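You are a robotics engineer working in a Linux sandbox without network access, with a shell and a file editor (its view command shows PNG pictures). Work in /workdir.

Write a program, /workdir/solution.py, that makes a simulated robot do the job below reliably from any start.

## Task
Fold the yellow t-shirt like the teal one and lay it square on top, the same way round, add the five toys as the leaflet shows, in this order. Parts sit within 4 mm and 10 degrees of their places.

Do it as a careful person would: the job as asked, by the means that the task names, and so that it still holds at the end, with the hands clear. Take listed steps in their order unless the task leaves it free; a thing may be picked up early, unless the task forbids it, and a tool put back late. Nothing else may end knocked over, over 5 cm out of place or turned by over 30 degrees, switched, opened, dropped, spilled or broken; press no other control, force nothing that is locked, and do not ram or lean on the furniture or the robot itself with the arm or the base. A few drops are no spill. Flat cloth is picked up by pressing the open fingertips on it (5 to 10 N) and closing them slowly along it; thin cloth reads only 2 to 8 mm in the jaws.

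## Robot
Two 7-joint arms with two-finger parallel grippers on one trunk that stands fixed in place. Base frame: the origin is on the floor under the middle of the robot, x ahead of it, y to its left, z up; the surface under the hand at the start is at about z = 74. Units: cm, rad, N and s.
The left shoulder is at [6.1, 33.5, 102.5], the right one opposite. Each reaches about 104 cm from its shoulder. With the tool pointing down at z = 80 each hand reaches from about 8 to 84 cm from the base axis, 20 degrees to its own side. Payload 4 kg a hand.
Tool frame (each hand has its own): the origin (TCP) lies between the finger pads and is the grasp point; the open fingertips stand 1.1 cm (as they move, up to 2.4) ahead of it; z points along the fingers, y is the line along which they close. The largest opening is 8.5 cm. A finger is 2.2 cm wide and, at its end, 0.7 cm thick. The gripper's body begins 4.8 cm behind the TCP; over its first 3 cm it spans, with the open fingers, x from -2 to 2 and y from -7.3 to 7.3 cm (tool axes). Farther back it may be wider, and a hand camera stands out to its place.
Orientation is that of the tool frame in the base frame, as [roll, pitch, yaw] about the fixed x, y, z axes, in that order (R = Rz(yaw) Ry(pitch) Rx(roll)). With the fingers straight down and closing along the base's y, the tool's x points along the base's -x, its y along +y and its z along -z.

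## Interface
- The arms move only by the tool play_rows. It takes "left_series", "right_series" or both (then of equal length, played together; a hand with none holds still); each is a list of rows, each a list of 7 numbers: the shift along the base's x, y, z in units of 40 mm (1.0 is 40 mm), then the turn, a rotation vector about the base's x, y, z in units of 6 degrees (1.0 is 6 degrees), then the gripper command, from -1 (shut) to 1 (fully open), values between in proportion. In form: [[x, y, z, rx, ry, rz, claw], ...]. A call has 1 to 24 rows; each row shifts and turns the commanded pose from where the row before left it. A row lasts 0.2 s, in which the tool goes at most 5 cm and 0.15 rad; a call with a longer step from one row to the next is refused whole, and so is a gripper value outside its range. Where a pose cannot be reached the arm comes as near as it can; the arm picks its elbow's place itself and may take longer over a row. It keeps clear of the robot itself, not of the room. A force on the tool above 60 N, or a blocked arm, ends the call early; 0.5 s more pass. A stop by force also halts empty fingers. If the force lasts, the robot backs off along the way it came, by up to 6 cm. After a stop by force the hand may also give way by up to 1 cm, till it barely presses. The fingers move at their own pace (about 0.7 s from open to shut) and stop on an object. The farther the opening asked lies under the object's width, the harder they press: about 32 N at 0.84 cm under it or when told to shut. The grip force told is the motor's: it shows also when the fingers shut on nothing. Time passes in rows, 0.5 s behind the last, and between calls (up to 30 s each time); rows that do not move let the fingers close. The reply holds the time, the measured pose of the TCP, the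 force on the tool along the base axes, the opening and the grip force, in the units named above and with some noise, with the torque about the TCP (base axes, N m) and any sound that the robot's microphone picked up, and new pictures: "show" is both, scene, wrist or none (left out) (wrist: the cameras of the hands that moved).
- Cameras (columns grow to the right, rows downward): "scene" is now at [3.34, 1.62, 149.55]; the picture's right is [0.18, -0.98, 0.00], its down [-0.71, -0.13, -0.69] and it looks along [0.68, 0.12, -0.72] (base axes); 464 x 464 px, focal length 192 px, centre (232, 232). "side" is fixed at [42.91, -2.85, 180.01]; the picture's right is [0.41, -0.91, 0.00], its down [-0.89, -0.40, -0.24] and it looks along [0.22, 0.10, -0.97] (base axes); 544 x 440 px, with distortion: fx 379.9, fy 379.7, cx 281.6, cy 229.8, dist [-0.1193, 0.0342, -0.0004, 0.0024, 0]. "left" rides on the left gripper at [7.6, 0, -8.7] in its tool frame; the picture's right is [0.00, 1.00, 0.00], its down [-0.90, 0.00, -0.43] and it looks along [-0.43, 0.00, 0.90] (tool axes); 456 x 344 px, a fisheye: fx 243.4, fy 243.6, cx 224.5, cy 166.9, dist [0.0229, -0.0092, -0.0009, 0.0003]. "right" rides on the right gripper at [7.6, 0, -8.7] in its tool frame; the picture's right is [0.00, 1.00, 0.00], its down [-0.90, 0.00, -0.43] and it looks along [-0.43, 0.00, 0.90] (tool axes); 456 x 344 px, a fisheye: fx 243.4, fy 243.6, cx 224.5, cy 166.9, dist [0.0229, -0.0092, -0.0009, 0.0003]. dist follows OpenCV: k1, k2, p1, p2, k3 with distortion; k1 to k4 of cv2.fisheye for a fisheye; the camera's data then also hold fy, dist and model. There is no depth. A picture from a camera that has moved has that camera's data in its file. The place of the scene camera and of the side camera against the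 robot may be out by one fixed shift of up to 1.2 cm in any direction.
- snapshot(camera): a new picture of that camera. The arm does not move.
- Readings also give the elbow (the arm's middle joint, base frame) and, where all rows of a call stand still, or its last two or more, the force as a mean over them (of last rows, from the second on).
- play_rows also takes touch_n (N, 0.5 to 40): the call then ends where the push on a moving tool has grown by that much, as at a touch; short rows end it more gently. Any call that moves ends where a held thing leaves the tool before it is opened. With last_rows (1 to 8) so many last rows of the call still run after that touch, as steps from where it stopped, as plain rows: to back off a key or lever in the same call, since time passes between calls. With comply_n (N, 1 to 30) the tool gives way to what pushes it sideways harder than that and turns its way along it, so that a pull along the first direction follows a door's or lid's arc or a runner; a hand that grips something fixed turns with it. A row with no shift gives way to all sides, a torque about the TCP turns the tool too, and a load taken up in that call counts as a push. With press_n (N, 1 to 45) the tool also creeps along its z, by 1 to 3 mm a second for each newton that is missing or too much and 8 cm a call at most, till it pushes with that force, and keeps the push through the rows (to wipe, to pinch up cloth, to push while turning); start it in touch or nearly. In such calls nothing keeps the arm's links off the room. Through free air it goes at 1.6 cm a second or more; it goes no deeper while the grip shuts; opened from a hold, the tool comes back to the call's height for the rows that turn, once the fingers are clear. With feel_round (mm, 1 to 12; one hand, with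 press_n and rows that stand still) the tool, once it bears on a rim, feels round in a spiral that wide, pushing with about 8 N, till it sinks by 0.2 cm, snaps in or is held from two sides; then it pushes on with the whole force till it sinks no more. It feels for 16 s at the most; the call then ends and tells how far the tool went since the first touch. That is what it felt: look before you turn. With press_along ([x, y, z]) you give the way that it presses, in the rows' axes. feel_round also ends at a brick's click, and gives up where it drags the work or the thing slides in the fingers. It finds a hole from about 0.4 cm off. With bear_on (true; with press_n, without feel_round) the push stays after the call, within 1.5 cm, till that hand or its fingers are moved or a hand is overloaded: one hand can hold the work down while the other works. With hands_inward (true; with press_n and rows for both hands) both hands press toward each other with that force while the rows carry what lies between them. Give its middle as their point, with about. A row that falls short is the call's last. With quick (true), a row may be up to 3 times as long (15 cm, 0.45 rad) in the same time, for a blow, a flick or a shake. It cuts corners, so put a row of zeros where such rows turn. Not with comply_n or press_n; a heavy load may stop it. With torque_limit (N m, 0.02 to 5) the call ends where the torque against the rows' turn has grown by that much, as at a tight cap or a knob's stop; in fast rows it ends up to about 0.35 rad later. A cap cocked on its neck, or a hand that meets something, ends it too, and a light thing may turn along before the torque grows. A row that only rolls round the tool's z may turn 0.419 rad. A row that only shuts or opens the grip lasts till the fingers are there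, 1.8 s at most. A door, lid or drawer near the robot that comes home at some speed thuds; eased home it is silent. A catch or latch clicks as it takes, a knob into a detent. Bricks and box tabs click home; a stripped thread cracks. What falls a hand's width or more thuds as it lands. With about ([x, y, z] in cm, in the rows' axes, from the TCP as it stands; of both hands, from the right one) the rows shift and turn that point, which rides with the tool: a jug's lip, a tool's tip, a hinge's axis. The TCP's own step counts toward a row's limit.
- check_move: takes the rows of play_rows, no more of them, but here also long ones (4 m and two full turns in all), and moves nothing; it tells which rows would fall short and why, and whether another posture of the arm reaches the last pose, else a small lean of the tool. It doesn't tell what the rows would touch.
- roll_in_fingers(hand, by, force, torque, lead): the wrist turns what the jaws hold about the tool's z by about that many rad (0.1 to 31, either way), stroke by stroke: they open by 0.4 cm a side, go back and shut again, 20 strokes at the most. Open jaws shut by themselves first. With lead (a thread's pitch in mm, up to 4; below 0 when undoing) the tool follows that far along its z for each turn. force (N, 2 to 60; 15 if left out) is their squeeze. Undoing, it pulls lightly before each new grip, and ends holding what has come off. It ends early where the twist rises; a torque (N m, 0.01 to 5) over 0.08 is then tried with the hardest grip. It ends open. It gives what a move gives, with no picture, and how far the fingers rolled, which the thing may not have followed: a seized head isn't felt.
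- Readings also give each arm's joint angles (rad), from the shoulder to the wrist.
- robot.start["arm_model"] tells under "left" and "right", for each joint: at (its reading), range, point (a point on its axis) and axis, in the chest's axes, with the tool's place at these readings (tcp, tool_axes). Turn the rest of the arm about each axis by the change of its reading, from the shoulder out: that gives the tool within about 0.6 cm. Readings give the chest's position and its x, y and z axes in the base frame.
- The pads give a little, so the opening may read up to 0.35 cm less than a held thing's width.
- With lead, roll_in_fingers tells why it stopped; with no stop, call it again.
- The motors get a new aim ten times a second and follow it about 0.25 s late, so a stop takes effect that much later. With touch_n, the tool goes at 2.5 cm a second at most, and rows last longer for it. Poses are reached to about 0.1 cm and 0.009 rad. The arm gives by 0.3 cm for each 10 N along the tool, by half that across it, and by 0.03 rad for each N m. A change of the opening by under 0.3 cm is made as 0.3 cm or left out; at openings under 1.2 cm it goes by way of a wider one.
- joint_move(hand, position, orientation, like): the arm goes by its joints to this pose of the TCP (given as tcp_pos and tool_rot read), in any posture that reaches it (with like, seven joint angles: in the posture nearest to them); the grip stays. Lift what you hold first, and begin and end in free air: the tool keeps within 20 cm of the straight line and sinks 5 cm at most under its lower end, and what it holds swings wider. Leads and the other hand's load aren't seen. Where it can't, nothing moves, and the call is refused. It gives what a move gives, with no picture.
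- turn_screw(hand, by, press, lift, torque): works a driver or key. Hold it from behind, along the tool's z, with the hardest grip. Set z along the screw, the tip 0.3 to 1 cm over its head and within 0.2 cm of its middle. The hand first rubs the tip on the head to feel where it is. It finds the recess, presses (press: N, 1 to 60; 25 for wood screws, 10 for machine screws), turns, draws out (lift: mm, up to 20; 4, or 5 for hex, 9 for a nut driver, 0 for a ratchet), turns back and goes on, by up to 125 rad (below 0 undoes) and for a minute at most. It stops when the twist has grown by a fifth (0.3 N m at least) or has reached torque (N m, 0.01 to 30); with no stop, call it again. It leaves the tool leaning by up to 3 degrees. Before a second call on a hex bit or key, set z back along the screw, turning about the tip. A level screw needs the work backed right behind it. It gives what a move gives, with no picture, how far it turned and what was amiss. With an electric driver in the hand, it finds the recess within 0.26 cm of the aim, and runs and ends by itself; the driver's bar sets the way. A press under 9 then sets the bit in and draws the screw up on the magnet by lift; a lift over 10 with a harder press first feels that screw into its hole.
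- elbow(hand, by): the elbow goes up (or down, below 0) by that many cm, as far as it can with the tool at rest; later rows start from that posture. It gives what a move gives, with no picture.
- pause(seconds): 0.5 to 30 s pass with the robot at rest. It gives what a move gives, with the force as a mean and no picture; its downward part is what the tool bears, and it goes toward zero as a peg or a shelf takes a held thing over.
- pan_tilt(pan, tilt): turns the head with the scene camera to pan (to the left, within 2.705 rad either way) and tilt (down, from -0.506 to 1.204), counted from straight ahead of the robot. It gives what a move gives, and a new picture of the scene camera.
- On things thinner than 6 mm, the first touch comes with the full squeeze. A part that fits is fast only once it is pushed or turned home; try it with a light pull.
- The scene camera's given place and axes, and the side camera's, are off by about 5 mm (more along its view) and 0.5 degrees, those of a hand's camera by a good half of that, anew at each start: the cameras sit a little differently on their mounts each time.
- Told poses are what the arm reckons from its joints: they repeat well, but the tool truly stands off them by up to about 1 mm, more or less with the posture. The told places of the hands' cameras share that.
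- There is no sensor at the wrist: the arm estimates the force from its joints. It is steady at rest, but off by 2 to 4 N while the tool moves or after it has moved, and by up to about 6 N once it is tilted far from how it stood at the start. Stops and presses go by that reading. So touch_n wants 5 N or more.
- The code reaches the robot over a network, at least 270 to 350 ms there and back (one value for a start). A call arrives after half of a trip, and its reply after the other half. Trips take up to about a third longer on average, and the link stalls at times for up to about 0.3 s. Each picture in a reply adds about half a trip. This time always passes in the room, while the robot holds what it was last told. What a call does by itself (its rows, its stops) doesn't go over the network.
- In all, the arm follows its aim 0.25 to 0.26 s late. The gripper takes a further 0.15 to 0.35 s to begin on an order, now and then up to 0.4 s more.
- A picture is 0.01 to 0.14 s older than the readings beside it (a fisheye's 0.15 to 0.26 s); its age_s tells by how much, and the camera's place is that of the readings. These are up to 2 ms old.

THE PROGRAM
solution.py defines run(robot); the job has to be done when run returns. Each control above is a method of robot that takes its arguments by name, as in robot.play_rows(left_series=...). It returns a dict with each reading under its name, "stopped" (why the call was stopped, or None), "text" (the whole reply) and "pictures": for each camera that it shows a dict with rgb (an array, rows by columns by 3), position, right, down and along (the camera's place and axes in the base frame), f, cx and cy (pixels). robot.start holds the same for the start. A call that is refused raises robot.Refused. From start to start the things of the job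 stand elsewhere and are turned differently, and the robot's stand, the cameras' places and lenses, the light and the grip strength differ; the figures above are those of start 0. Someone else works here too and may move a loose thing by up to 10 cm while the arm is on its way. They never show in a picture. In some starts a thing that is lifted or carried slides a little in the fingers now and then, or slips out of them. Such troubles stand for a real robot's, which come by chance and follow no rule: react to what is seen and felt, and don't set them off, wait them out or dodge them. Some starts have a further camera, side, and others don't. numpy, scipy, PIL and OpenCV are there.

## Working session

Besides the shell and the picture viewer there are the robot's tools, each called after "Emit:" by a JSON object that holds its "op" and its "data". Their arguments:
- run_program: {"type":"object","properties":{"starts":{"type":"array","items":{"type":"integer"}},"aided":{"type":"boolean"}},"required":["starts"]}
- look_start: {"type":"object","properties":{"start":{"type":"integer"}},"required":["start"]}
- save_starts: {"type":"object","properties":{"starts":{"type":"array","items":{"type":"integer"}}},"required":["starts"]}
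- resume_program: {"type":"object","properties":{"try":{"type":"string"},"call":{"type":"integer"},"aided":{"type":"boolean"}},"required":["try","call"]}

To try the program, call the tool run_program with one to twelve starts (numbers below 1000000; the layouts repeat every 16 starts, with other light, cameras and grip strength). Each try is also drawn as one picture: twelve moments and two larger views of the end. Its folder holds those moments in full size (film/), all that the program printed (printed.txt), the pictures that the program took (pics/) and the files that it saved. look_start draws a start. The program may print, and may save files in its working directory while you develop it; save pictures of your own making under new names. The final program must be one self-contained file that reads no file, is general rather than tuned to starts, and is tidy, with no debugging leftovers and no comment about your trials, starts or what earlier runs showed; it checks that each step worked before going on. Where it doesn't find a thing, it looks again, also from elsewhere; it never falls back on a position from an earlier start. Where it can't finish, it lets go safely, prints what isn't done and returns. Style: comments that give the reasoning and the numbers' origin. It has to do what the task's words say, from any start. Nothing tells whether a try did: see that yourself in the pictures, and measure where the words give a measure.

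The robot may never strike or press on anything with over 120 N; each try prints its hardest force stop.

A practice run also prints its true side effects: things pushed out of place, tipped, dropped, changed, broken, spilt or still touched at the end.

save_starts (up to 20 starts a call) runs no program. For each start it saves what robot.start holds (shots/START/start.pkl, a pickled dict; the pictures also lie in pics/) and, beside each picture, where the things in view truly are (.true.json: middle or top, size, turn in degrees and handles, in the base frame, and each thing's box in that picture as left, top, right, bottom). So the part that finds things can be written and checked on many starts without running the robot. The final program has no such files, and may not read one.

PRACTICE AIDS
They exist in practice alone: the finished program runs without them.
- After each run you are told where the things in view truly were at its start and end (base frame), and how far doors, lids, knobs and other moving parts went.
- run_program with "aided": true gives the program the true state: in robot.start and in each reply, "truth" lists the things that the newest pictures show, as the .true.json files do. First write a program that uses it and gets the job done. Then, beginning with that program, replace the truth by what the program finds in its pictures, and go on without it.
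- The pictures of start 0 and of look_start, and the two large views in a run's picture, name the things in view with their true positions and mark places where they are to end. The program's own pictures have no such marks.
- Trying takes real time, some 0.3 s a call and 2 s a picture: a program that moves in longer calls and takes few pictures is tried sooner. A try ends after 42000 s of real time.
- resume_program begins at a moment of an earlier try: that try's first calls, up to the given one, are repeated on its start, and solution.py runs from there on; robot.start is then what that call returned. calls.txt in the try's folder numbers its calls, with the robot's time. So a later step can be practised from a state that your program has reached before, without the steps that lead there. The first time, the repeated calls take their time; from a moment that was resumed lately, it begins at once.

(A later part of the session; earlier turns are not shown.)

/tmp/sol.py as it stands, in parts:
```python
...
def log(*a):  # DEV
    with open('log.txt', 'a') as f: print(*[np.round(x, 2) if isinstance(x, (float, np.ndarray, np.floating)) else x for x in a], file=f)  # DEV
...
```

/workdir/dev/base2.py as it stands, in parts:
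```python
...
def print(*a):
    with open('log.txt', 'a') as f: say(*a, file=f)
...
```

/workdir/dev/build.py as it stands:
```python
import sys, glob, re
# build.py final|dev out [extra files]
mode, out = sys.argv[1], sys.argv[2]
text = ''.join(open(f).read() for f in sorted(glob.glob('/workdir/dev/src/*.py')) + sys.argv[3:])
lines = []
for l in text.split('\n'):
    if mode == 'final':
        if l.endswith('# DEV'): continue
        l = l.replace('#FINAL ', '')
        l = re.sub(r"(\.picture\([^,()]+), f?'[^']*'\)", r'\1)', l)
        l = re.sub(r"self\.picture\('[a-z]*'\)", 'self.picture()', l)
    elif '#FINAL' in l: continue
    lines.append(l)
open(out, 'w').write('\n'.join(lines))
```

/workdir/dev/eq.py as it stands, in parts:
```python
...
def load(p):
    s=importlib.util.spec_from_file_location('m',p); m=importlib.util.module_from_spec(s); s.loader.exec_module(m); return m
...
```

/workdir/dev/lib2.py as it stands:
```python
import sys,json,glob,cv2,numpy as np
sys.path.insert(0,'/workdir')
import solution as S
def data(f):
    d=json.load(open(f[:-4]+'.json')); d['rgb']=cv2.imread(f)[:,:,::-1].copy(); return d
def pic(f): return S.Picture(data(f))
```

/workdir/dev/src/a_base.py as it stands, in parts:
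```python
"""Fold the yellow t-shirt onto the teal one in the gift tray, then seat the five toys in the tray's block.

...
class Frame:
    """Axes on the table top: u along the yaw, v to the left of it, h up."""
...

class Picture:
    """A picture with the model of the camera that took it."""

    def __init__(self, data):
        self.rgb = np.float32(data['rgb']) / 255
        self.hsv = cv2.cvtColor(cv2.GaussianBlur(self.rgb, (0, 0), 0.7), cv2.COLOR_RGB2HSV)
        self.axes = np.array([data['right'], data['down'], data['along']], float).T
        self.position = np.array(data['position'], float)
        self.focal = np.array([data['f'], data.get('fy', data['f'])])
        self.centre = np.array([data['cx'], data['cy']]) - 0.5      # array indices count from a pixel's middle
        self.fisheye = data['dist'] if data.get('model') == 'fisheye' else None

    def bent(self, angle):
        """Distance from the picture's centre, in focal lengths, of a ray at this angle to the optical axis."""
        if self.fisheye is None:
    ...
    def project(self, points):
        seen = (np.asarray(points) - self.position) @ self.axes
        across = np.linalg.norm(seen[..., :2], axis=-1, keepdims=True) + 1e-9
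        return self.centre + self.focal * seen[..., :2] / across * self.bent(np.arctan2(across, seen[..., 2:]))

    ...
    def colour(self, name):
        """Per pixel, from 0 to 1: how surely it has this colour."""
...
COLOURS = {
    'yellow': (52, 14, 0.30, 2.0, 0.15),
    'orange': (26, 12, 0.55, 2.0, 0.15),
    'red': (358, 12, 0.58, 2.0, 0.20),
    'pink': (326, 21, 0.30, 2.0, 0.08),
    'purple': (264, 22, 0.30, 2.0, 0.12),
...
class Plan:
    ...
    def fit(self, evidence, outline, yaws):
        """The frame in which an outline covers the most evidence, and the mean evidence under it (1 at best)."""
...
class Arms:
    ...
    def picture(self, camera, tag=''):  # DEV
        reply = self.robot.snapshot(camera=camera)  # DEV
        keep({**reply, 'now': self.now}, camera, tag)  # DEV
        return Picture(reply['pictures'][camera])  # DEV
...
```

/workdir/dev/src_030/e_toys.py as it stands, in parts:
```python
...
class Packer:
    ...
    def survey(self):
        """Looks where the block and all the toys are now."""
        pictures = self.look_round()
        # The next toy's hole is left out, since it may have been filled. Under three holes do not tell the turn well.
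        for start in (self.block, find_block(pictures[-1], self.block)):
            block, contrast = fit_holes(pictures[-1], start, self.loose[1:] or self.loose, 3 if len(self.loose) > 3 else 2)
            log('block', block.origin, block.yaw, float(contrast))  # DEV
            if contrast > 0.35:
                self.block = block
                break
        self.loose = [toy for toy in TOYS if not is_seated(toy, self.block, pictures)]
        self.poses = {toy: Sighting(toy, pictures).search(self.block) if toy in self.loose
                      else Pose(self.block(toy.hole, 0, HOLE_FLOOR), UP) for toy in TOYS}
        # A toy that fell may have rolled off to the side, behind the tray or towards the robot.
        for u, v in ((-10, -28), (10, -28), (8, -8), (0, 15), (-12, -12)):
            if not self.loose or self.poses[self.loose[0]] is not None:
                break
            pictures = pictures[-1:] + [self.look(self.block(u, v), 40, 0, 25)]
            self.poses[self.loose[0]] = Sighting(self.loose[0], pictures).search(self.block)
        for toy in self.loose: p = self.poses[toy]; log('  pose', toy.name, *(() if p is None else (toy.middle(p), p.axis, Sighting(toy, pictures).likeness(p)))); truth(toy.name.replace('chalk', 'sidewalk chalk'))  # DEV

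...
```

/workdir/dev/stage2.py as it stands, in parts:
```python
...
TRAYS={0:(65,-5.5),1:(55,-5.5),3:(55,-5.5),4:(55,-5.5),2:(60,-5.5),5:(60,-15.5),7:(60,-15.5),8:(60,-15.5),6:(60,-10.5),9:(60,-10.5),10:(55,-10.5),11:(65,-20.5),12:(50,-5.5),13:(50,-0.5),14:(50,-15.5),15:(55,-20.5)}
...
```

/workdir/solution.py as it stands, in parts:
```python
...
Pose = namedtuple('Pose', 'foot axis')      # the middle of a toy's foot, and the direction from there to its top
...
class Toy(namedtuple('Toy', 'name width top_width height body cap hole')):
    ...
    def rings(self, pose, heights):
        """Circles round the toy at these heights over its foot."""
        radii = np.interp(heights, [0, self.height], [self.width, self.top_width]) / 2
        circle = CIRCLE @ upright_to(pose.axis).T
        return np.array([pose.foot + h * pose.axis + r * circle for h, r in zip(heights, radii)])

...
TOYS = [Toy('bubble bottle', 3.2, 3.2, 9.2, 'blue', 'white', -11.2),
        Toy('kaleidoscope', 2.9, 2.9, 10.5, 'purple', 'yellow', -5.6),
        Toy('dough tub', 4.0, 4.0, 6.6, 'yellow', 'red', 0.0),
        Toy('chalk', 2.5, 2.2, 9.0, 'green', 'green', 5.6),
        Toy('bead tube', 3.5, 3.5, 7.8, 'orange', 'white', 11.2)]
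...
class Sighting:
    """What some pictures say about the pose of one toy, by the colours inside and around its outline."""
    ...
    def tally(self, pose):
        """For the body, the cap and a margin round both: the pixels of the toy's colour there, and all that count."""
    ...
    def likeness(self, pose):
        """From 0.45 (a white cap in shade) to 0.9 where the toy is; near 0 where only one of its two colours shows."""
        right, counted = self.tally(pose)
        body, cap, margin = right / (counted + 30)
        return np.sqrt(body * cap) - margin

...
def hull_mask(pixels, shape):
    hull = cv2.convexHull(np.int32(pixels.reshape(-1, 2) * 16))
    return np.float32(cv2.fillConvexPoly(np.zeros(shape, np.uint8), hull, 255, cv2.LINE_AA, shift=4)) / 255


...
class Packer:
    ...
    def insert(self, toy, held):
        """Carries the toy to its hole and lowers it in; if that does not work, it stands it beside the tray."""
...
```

```bash
cd /workdir; python3 - <<'EOF'
p='dev/src/a_base.py'; s=open(p).read()
def sub(a,b):
    global s; assert s.count(a)==1,a; s=s.replace(a,b)
sub('''class Picture:
    """A picture with the model of the camera that took it."""

    def __init__(self, data):
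        self.rgb = np.float32(data['rgb']) / 255
        self.hsv = cv2.cvtColor(cv2.GaussianBlur(self.rgb, (0, 0), 0.7), cv2.COLOR_RGB2HSV)
''','''TABLE_BLUE = np.array([0.76, 1.0, 1.22])        # the table's red and blue against its green, in average light


def to_hsv(rgb):
    return cv2.cvtColor(cv2.GaussianBlur(rgb, (0, 0), 0.7), cv2.COLOR_RGB2HSV)


def balanced(rgb):
    """Takes out the cast of light and camera, up to 15 % in red and blue, by the table that shows in every picture."""
    h, s, v = cv2.split(to_hsv(rgb))
    table = (np.abs(h - 212) < 25) & (s > 0.15) & (v > 0.25)
    if table.sum() < 3000:
        return rgb
    seen = np.median(rgb[table], axis=0)
    return np.float32(np.minimum(rgb * np.clip(TABLE_BLUE * seen[1] / seen, 0.85, 1.15), 1))


class Picture:
    """A picture with the model of the camera that took it."""

    def __init__(self, data):
        self.rgb = balanced(np.float32(data['rgb']) / 255)
        self.hsv = to_hsv(self.rgb)
''')
open(p,'w').write(s)
EOF
python3 dev/build.py final solution.py; cat > /tmp/wb3.py <<'EOF'
import sys,os,re; sys.path.insert(0,'/workdir/dev')
from stage2 import *
import sol_034 as O
np.set_printoptions(precision=2,suppress=True,linewidth=200)
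# seated toys in the last three pictures of finished runs
res={}
for d in sorted(glob.glob('/workdir/runs/03[04]_*')+glob.glob('/workdir/runs/019_*')):
    n=int(d.split('start')[1]); t=TRAYS[n%16]
    fs=sorted(glob.glob(d+'/pics/*right.png')); done='five toys are' in open(d+'/printed.txt').read()
    if n==282: fs=[f for f in fs if f[-13:-10] in ('156','159','163')]
    elif not done: continue
    for M,tag in ((O,'old'),(S,'new')):
        ps=[M.Picture(data(f)) for f in fs[-3:]]; block=M.Frame((t[0],t[1]-12.25))
        for toy in M.TOYS[:2 if n==282 else 5]:
            stub=toy._replace(height=toy.height+M.HOLE_FLOOR-M.BLOCK_TOP); sg=M.Sighting(stub,ps)
            pose=sg.fit(M.Pose(block(toy.hole,0,M.BLOCK_TOP),M.UP),np.eye(3)[:2]*0.3)
            if np.linalg.norm(pose.foot-block(toy.hole,0,M.BLOCK_TOP))>0.6: pose=M.Pose(block(toy.hole,0,M.BLOCK_TOP),M.UP)
            r,c=sg.tally(pose); b,cp,_=r/(c+30)
            px=ps[2].project(block(toy.hole,0,toy.height+0.4)); hsv=ps[2].hsv[int(px[1]),int(px[0])]
            res.setdefault((toy.name,tag),[]).append([n,b,cp,*hsv])
for k in sorted(res):
    A=np.array(res[k]); print(f'{k[0]:14}',k[1],len(A),'body',np.sort(A[:,1])[[0,1,len(A)//2]],'cap',np.sort(A[:,2])[[0,1,len(A)//2]],'hue',np.percentile((A[:,3]+(60 if 'dough' in k[0] else 0))%360,[0,50,100]).round(),'sat',np.percentile(A[:,4],[0,50,100]),int(A[A[:,1].argmin(),0]),int(A[A[:,2].argmin(),0]))
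EOF
python3 /tmp/wb3.py
```

```text
bead tube      new 30 body [0.52 0.57 0.73] cap [0.76 0.78 0.89] hue [ 21.  45. 211.] sat [0.01 0.04 0.12] 223 223
bead tube      old 30 body [0.47 0.56 0.71] cap [0.78 0.79 0.89] hue [ 37. 119. 209.] sat [0.02 0.05 0.17] 223 221
bubble bottle  new 31 body [0.34 0.34 0.43] cap [0.7  0.78 0.85] hue [ 14.  38. 200.] sat [0.01 0.06 0.11] 258 221
bubble bottle  old 31 body [0.2  0.27 0.41] cap [0.69 0.77 0.84] hue [ 28.  88. 212.] sat [0.01 0.04 0.19] 282 221
chalk          new 30 body [0.71 0.71 0.83] cap [0.7  0.78 0.88] hue [123. 131. 138.] sat [0.31 0.34 0.36] 221 258
chalk          old 30 body [0.74 0.75 0.84] cap [0.71 0.81 0.89] hue [120. 134. 152.] sat [0.31 0.36 0.43] 221 258
dough tub      new 30 body [0.3  0.38 0.66] cap [0.75 0.76 0.82] hue [55. 57. 59.] sat [0.68 0.75 0.79] 278 221
dough tub      old 30 body [0.41 0.46 0.75] cap [0.74 0.76 0.81] hue [53. 58. 60.] sat [0.68 0.73 0.78] 266 221
kaleidoscope   new 31 body [0.41 0.45 0.57] cap [0.73 0.73 0.89] hue [41. 45. 49.] sat [0.73 0.79 0.83] 221 278
kaleidoscope   old 31 body [0.13 0.42 0.57] cap [0.77 0.77 0.89] hue [41. 47. 51.] sat [0.72 0.78 0.84] 282 221
```

```bash
cd /workdir; sed -i 's/TABLE_BLUE = np.array(\[0.76, 1.0, 1.22\])/TABLE_BLUE = np.array([0.76, 1.0, 1.25])/' dev/src/a_base.py; python3 dev/build.py final solution.py; cat > /tmp/wb4.py <<'EOF'
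import sys,os,re; sys.path.insert(0,'/workdir/dev')
from stage2 import *
np.set_printoptions(precision=2,suppress=True,linewidth=200)
def truth(k):
    T={}
    for f in glob.glob(f'/workdir/shots/{k}/pics/*.true.json'):
        j=json.load(open(f)); j=j if isinstance(j,list) else j.get('things',j)
        T.update({t['name']:t for t in j})
    return T
acc={}
def add(key,n,p,mask):
    if mask.sum()>15: acc.setdefault(key,{}).setdefault(n,[]).append(p.hsv[mask])
for d in sorted(glob.glob('/workdir/runs/03[04]_*')+glob.glob('/workdir/runs/019_*')):
    n=int(d.split('start')[1]); t=TRAYS[n%16]; T=truth(n%16)
    fs=sorted(glob.glob(d+'/pics/*right.png'))
    if len(fs)<20: continue
    lefts=sorted(glob.glob(d+'/pics/*left.png')); after=[f for f in fs if f>lefts[-1]]
    for f in after[2:5]:
        p=pic(f); h,s,v=cv2.split(p.hsv)
        for toy in S.TOYS:
            c=T[toy.name.replace('chalk','sidewalk chalk')]['centre']; pose=S.Pose(np.array([c[0],c[1],74.]),S.UP)
            sg=S.Sighting(toy,[p]); pose=sg.fit(pose,np.eye(3)[:2]*0.3)
            if sg.likeness(pose)<0.3: continue
            px=p.project(toy.rings(pose,[0,toy.height-1.4,toy.height])); lo,up=(S.hull_mask(x,h.shape) for x in (px[:2],px[1:]))
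            k=np.ones((5,5)); add(toy.name+' '+toy.body,n,p,cv2.erode(np.float32((lo>.5)&(up<.5)),k)>0); add(toy.name+' cap '+toy.cap,n,p,cv2.erode(np.float32(up>.5),k)>0)
        add('table',n,p,(abs(h-212)<25)&(s>0.15)&(v>0.25))
    def poly(p,pts): return cv2.fillPoly(np.zeros(p.rgb.shape[:2],np.uint8),[np.int32(p.project(np.array(pts)))],1)>0
    p=pic(fs[1]); add('teal',n,p,poly(p,[[t[0]+u,t[1]+3.2+v,76.4] for u,v in ((-9,-8),(7,-8),(7,-6),(-9,-6))])); add('tray',n,p,poly(p,[[t[0]+u,t[1]+v,74.4] for u,v in ((12,-7),(14,-7),(14,12),(12,12))]))
    p=pic(after[1]); add('shirt R',n,p,poly(p,[[t[0]+u,t[1]+3.2+v,79] for u,v in ((-9,-7),(6,-7),(6,-4),(-9,-4))])); add('cactus',n,p,cv2.erode(np.float32(p.colour('green')>.5)*poly(p,[[t[0]+u,t[1]+3.2+v,79] for u,v in ((-9,-7),(6,-7),(6,7),(-9,7))]),np.ones((3,3)))>0)
    p=pic(lefts[1]); c=T['yellow t-shirt']['centre']; add('shirt L',n,p,poly(p,[[c[0]+u,c[1]+v,74] for u,v in ((-9,-9),(9,-9),(9,9),(-9,9))]))
for k,by in acc.items():
    name=k.split()[-1]; ref=S.COLOURS.get(name,(dict(shirt=50,cactus=122,tray=326).get(k.split()[0],0),))[0]
    Q=[]
    for n,L in by.items():
        X=np.vstack(L); X[:,0]=(X[:,0]-ref+180)%360-180+ref
        if name!='white': X=X[(abs(X[:,0]-ref)<40)&(X[:,1]>0.2)]
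        if len(X)>10: Q.append(np.percentile(X,[15,50,85],axis=0))
    Q=np.array(Q); print(f'{k:26}',len(Q),*[f'{"HSV"[c]} {Q[:,0,c].min():.2f} [{Q[:,1,c].min():.2f} {np.median(Q[:,1,c]):.2f} {Q[:,1,c].max():.2f}] {Q[:,2,c].max():.2f} |' for c in range(3)])
print(S.COLOURS)
EOF
python3 /tmp/wb4.py
```

```text
bubble bottle blue         32 H 210.52 [211.18 213.68 218.23] 219.37 | S 0.49 [0.67 0.75 0.80] 0.85 | V 0.22 [0.27 0.48 0.68] 0.93 |
bubble bottle cap white    32 H -169.07 [-150.57 17.62 144.05] 170.99 | S 0.00 [0.01 0.03 0.09] 0.11 | V 0.18 [0.65 0.76 0.98] 1.00 |
kaleidoscope purple        32 H 252.48 [259.72 262.06 267.95] 272.79 | S 0.44 [0.48 0.51 0.58] 0.61 | V 0.23 [0.33 0.45 0.82] 0.96 |
kaleidoscope cap yellow    32 H 39.38 [40.50 44.35 46.59] 57.38 | S 0.50 [0.65 0.73 0.78] 0.81 | V 0.56 [0.59 0.73 0.94] 1.00 |
chalk green                32 H 119.69 [128.16 136.15 142.69] 146.61 | S 0.32 [0.33 0.36 0.39] 0.45 | V 0.21 [0.35 0.49 0.74] 0.99 |
chalk cap green            32 H 109.14 [125.33 133.61 138.99] 144.94 | S 0.24 [0.30 0.34 0.35] 0.37 | V 0.39 [0.48 0.62 0.78] 0.94 |
table                      32 H 208.17 [210.03 210.97 212.74] 215.71 | S 0.34 [0.39 0.39 0.45] 0.49 | V 0.28 [0.32 0.40 0.54] 0.64 |
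dough tub yellow           32 H 38.70 [40.69 44.94 49.17] 51.13 | S 0.63 [0.69 0.77 0.82] 0.85 | V 0.31 [0.41 0.56 0.72] 0.88 |
dough tub cap red          32 H 353.76 [354.76 357.03 358.78] 359.23 | S 0.62 [0.68 0.75 0.78] 0.80 | V 0.46 [0.49 0.61 0.74] 0.83 |
bead tube orange           32 H 15.75 [23.24 26.23 29.57] 32.75 | S 0.57 [0.70 0.81 0.86] 0.88 | V 0.36 [0.45 0.55 0.76] 0.93 |
bead tube cap white        32 H -174.24 [-163.31 14.37 151.74] 171.34 | S 0.00 [0.01 0.03 0.12] 0.15 | V 0.10 [0.13 0.73 0.95] 1.00 |
teal                       32 H 180.55 [181.58 183.63 197.80] 198.56 | S 0.48 [0.50 0.52 0.57] 0.61 | V 0.35 [0.38 0.49 0.67] 0.70 |
tray                       32 H 321.98 [323.21 330.18 334.38] 337.70 | S 0.43 [0.46 0.51 0.58] 0.62 | V 0.24 [0.30 0.40 0.49] 0.56 |
shirt R                    32 H 45.32 [46.37 48.02 51.31] 53.67 | S 0.54 [0.56 0.60 0.66] 0.69 | V 0.46 [0.49 0.63 0.79] 0.89 |
cactus                     32 H 100.16 [104.29 110.22 119.49] 123.70 | S 0.38 [0.39 0.43 0.52] 0.54 | V 0.26 [0.28 0.39 0.51] 0.54 |
shirt L                    32 H 43.97 [44.25 47.56 50.37] 50.89 | S 0.52 [0.53 0.59 0.63] 0.64 | V 0.57 [0.59 0.76 1.00] 1.00 |
{'yellow': (52, 14, 0.3, 2.0, 0.15), 'orange': (26, 12, 0.55, 2.0, 0.15), 'red': (358, 12, 0.58, 2.0, 0.2), 'pink': (326, 21, 0.3, 2.0, 0.08), 'purple': (264, 22, 0.3, 2.0, 0.12), 'blue': (213, 16, 1.33, 2.0, 0.15), 'table': (214, 22, 0.27, 0.68, 0.1), 'teal': (180, 17, 0.3, 2.0, 0.15), 'green': (122, 38, 0.22, 2.0, 0.2), 'white': (0, 360, -1.0, 0.24, 0.4)}
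```

```bash
cd /workdir; cat > /tmp/wb5.py <<'EOF'
import sys,os,re; sys.path.insert(0,'/workdir/dev')
from stage2 import *
np.set_printoptions(precision=2,suppress=True,linewidth=200)
G=[]
fs=glob.glob('/workdir/runs/03[04]_*/pics/*.png')+glob.glob('/workdir/runs/019_*/pics/*.png')+glob.glob('/workdir/shots/*/pics/*.png')
for f in fs:
    if 'side' in f: continue
    rgb=np.float32(cv2.imread(f)[:,:,::-1])/255; h,s,v=cv2.split(S.to_hsv(rgb)); t=(abs(h-212)<25)&(s>0.15)&(v>0.25)
    seen=np.median(rgb[t],0) if t.sum() else np.ones(3); g=S.TABLE_BLUE*seen[1]/seen; G.append((f,t.sum(),g,seen[1]))
for cam in ('scene','left','right'):
    X=[x for x in G if x[0].endswith(cam+'.png')]; A=np.array([[x[1],*x[2],x[3]] for x in X]); print(cam,len(A),np.percentile(A,[0,1,50,99,100],axis=0).T)
G.sort(key=lambda x:-abs(np.log(x[2])).max()); seen=set(); ims=[]
for f,n,g,v in G:
    k=f.split('/')[-3]
    if k in seen and len([1 for i in ims])%2==0 and '274' not in k: continue
    seen.add(k); print(f[9:],n,g,v); im=cv2.resize(cv2.imread(f),(456,344)); b=np.uint8(S.balanced(np.float32(im[:,:,::-1])/255)[:,:,::-1]*255); ims.append(np.vstack([im,b]))
    if len(ims)==8: break
cv2.imwrite('view/r1.png',np.vstack([np.hstack(ims[:4]),np.hstack(ims[4:])]))
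EOF
python3 /tmp/wb5.py
```

```text
scene 72 [[ 8843.    8856.49 15521.5  71261.14 76988.  ]
 [    0.84     0.87     0.97     1.05     1.06]
 [    1.       1.       1.       1.       1.  ]
 [    0.99     1.       1.04     1.16     1.17]
 [    0.36     0.36     0.42     0.57     0.62]]
left 308 [[ 20765.    24526.3   59026.   113217.17 115949.  ]
 [     0.89      0.94      1.02      1.12      1.13]
 [     1.        1.        1.        1.        1.  ]
 [     0.92      0.93      1.01      1.09      1.11]
 [     0.29      0.31      0.46      0.66      0.72]]
right 1450 [[  8676.    28368.58  47571.    92341.18 114959.  ]
 [     0.88      0.9       1.03      1.19      1.35]
 [     1.        1.        1.        1.        1.  ]
 [     0.91      0.93      1.02      1.14      1.15]
 [     0.24      0.25      0.34      0.55      0.62]]
runs/034_start274/pics/060_right.png 56086 [1.35 1.   1.08] 0.3764706
runs/034_start274/pics/007_right.png 57149 [1.34 1.   1.11] 0.41568628
runs/030_start257/pics/007_right.png 77540 [1.27 1.   1.02] 0.4509804
runs/030_start259/pics/059_right.png 76829 [1.26 1.   0.97] 0.34509805
runs/034_start274/pics/117_right.png 78266 [1.2  1.   0.94] 0.26666668
runs/030_start259/pics/231_right.png 99585 [1.2  1.   0.92] 0.30980393
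shots/5003/pics/000_scene.png 58145 [0.84 1.   1.11] 0.5176471
runs/030_start259/pics/089_right.png 80834 [1.19 1.   0.94] 0.3019608
```

View /workdir/view/r1.png

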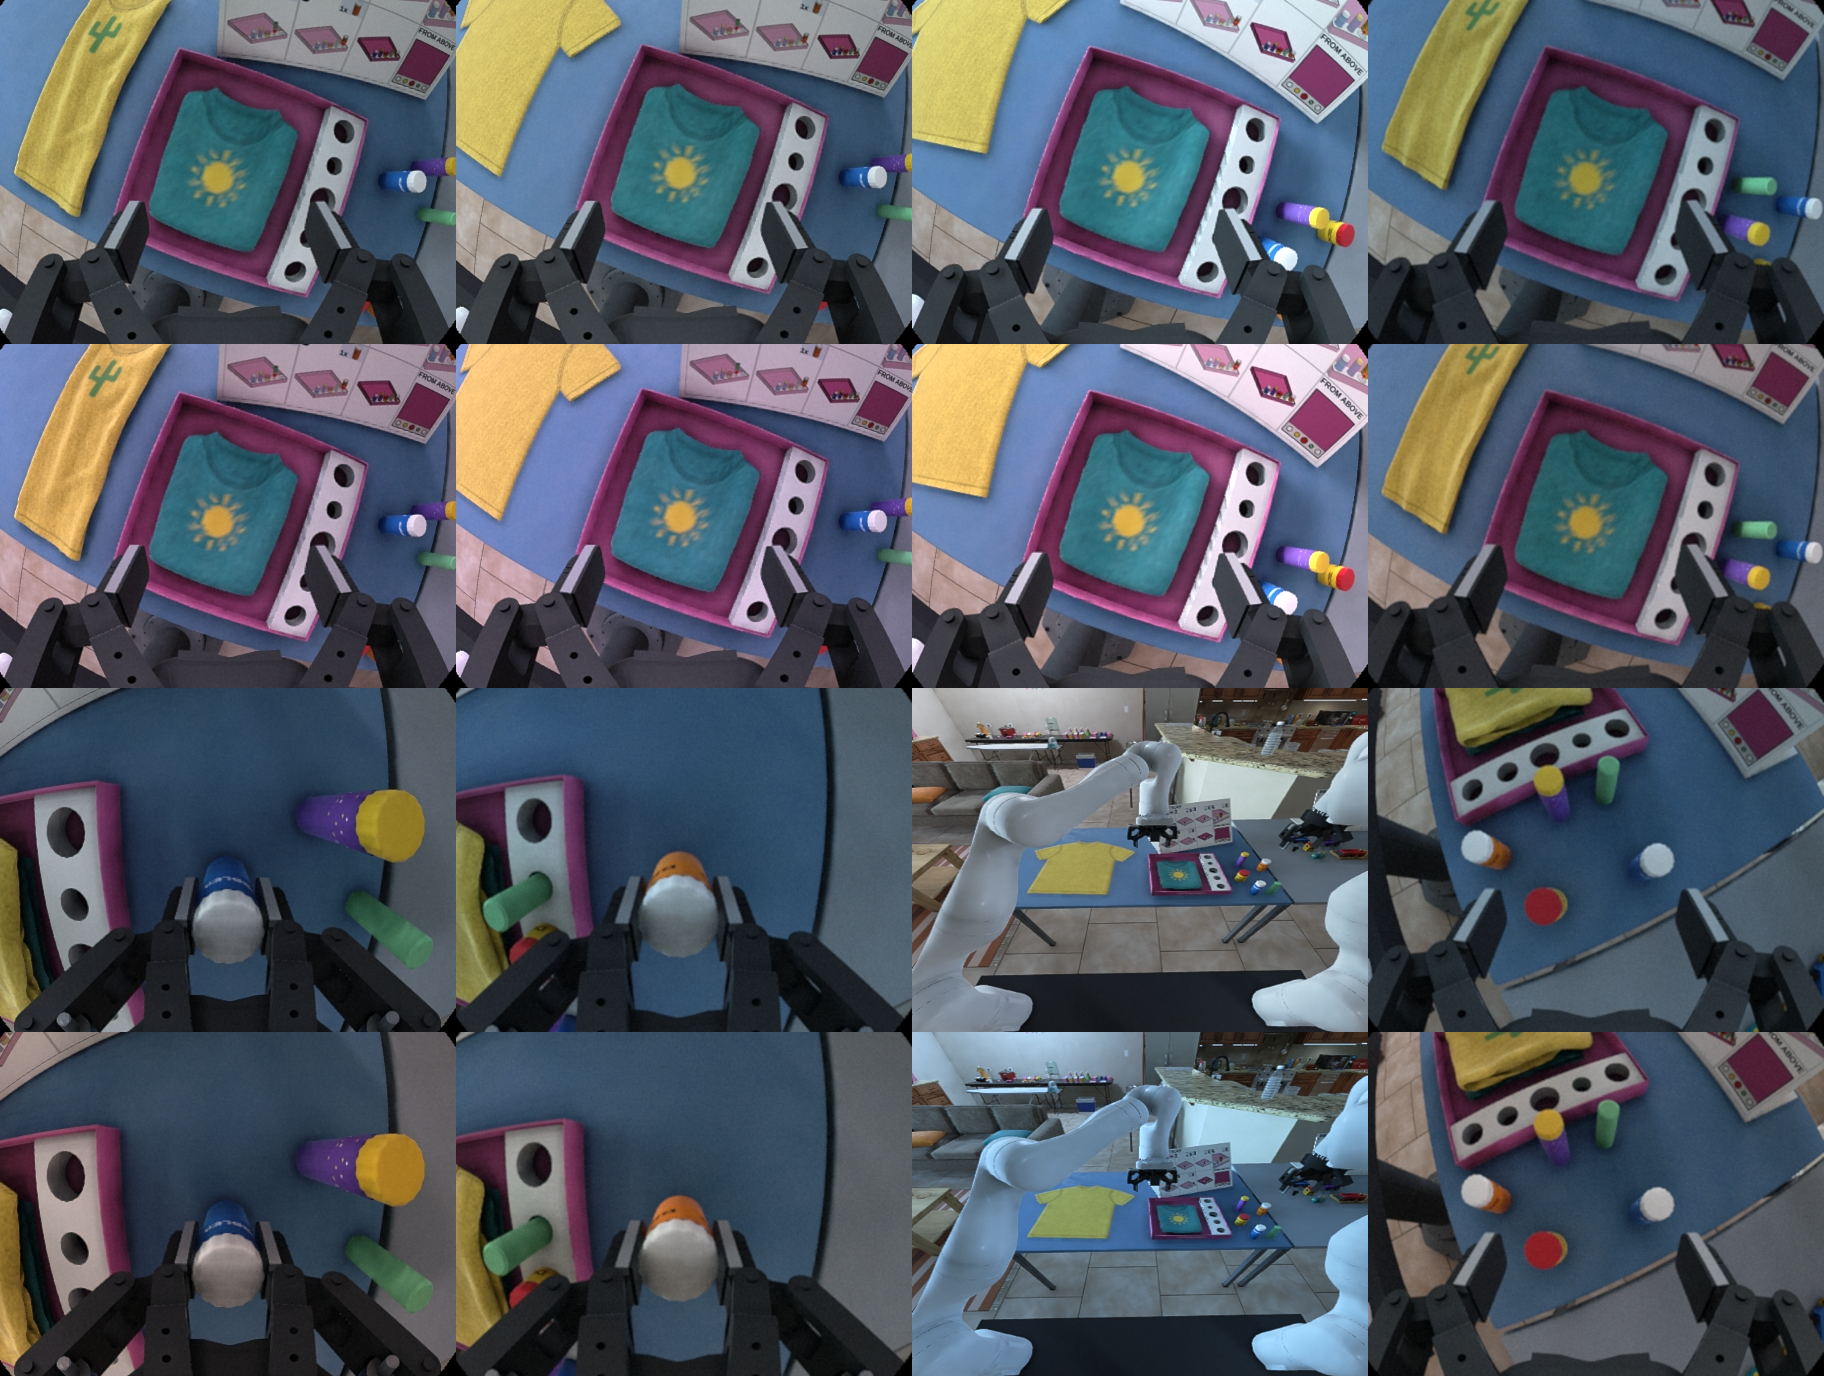

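```bash
cd /workdir; cat > /tmp/wb6.py <<'EOF'
import sys,os,re; sys.path.insert(0,'/workdir/dev')
from stage2 import *
import itertools
np.set_printoptions(precision=3,suppress=True,linewidth=200)
lg=lambda c:np.log(c[[0,2]]/c[1])
opts=list(itertools.product((12,16),(0.15,0.2),(0,50)))
E={o:[] for o in opts}; W=[]; F=[]
for d in sorted(glob.glob('/workdir/runs/03[04]_*')+glob.glob('/workdir/runs/019_*')):
    n=int(d.split('start')[1]); t=TRAYS[n%16]; ws=[]; fs=sorted(glob.glob(d+'/pics/*right.png'))
    for f in fs:
        D=data(f); p=S.Picture(D); raw=np.float32(D['rgb'])/255; h,s,v=cv2.split(S.to_hsv(raw)[::2,::2]); r2=raw[::2,::2]
        px=p.project(np.array([[t[0]+u,t[1]-12.2+w,76.9] for u in (-8.4,-2.9,3.2,8.2) for w in (-2,-1,0,1,2)])); ok=(px[:,0]>3)&(px[:,0]<452)&(px[:,1]>3)&(px[:,1]<195)
        c=raw[np.int32(px[ok,1]),np.int32(px[ok,0])]; c=c[(c.min(1)>0.45)&(c.max(1)<0.99)&(c.min(1)/(c.max(1)+1e-6)>0.7)]
        if len(c)>=6: ws.append(lg(np.median(c,0)))
        for o in opts:
            m=(abs(h-210)<o[0])&(s>o[1])&(v>0.25); m&=s>=np.percentile(s[m],o[2]); E[o].append(lg(np.median(r2[m],0)))
    W+= [np.median(ws,0)]*len(fs); F+=fs
W=np.array(W); print('raw white sd',W.std(0),'range',W.min(0),W.max(0),'mean',W.mean(0))
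for o in opts:
    T=np.array(E[o])
    for k in (1,0.75):
        r=W-k*(T-T.mean(0))-W.mean(0); print(o,k,'table',np.exp(T.mean(0)-W.mean(0)/k),'sd',r.std(0),'min',r.min(0),'max',r.max(0),F[abs(r).max(1).argmax()][14:])
EOF
python3 /tmp/wb6.py
```

```text
raw white sd [0.037 0.041] range [-0.12  -0.137] [0.096 0.053] mean [-0.017 -0.032]
(12, 0.15, 0) 1 table [0.749 1.267] sd [0.029 0.016] min [-0.127 -0.046] max [0.123 0.084] 034_start274/pics/007_right.png
(12, 0.15, 0) 0.75 table [0.753 1.281] sd [0.021 0.017] min [-0.103 -0.041] max [0.084 0.078] 034_start274/pics/007_right.png
(12, 0.15, 50) 1 table [0.732 1.285] sd [0.035 0.016] min [-0.061 -0.065] max [0.108 0.038] 019_start218/pics/109_right.png
(12, 0.15, 50) 0.75 table [0.736 1.298] sd [0.024 0.014] min [-0.059 -0.044] max [0.083 0.037] 019_start218/pics/109_right.png
(12, 0.2, 0) 1 table [0.747 1.272] sd [0.031 0.014] min [-0.083 -0.046] max [0.107 0.053] 019_start223/pics/138_right.png
(12, 0.2, 0) 0.75 table [0.751 1.286] sd [0.021 0.014] min [-0.089 -0.034] max [0.075 0.061] 030_start259/pics/085_right.png
(12, 0.2, 50) 1 table [0.731 1.285] sd [0.036 0.016] min [-0.061 -0.059] max [0.122 0.039] 019_start223/pics/138_right.png
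(12, 0.2, 50) 0.75 table [0.735 1.299] sd [0.025 0.014] min [-0.053 -0.045] max [0.086 0.038] 019_start223/pics/138_right.png
(16, 0.15, 0) 1 table [0.749 1.267] sd [0.029 0.016] min [-0.137 -0.046] max [0.123 0.076] 034_start274/pics/007_right.png
(16, 0.15, 0) 0.75 table [0.753 1.281] sd [0.021 0.017] min [-0.11  -0.038] max [0.085 0.071] 034_start274/pics/007_right.png
(16, 0.15, 50) 1 table [0.732 1.285] sd [0.035 0.016] min [-0.061 -0.06 ] max [0.109 0.038] 019_start218/pics/109_right.png
(16, 0.15, 50) 0.75 table [0.736 1.299] sd [0.024 0.014] min [-0.059 -0.044] max [0.083 0.039] 019_start218/pics/109_right.png
(16, 0.2, 0) 1 table [0.747 1.272] sd [0.031 0.014] min [-0.084 -0.046] max [0.107 0.053] 019_start223/pics/138_right.png
(16, 0.2, 0) 0.75 table [0.751 1.286] sd [0.021 0.014] min [-0.089 -0.034] max [0.075 0.061] 030_start259/pics/085_right.png
(16, 0.2, 50) 1 table [0.731 1.285] sd [0.036 0.016] min [-0.065 -0.068] max [0.122 0.039] 019_start223/pics/138_right.png
(16, 0.2, 50) 0.75 table [0.735 1.299] sd [0.025 0.014] min [-0.056 -0.043] max [0.086 0.037] 019_start223/pics/138_right.png
```

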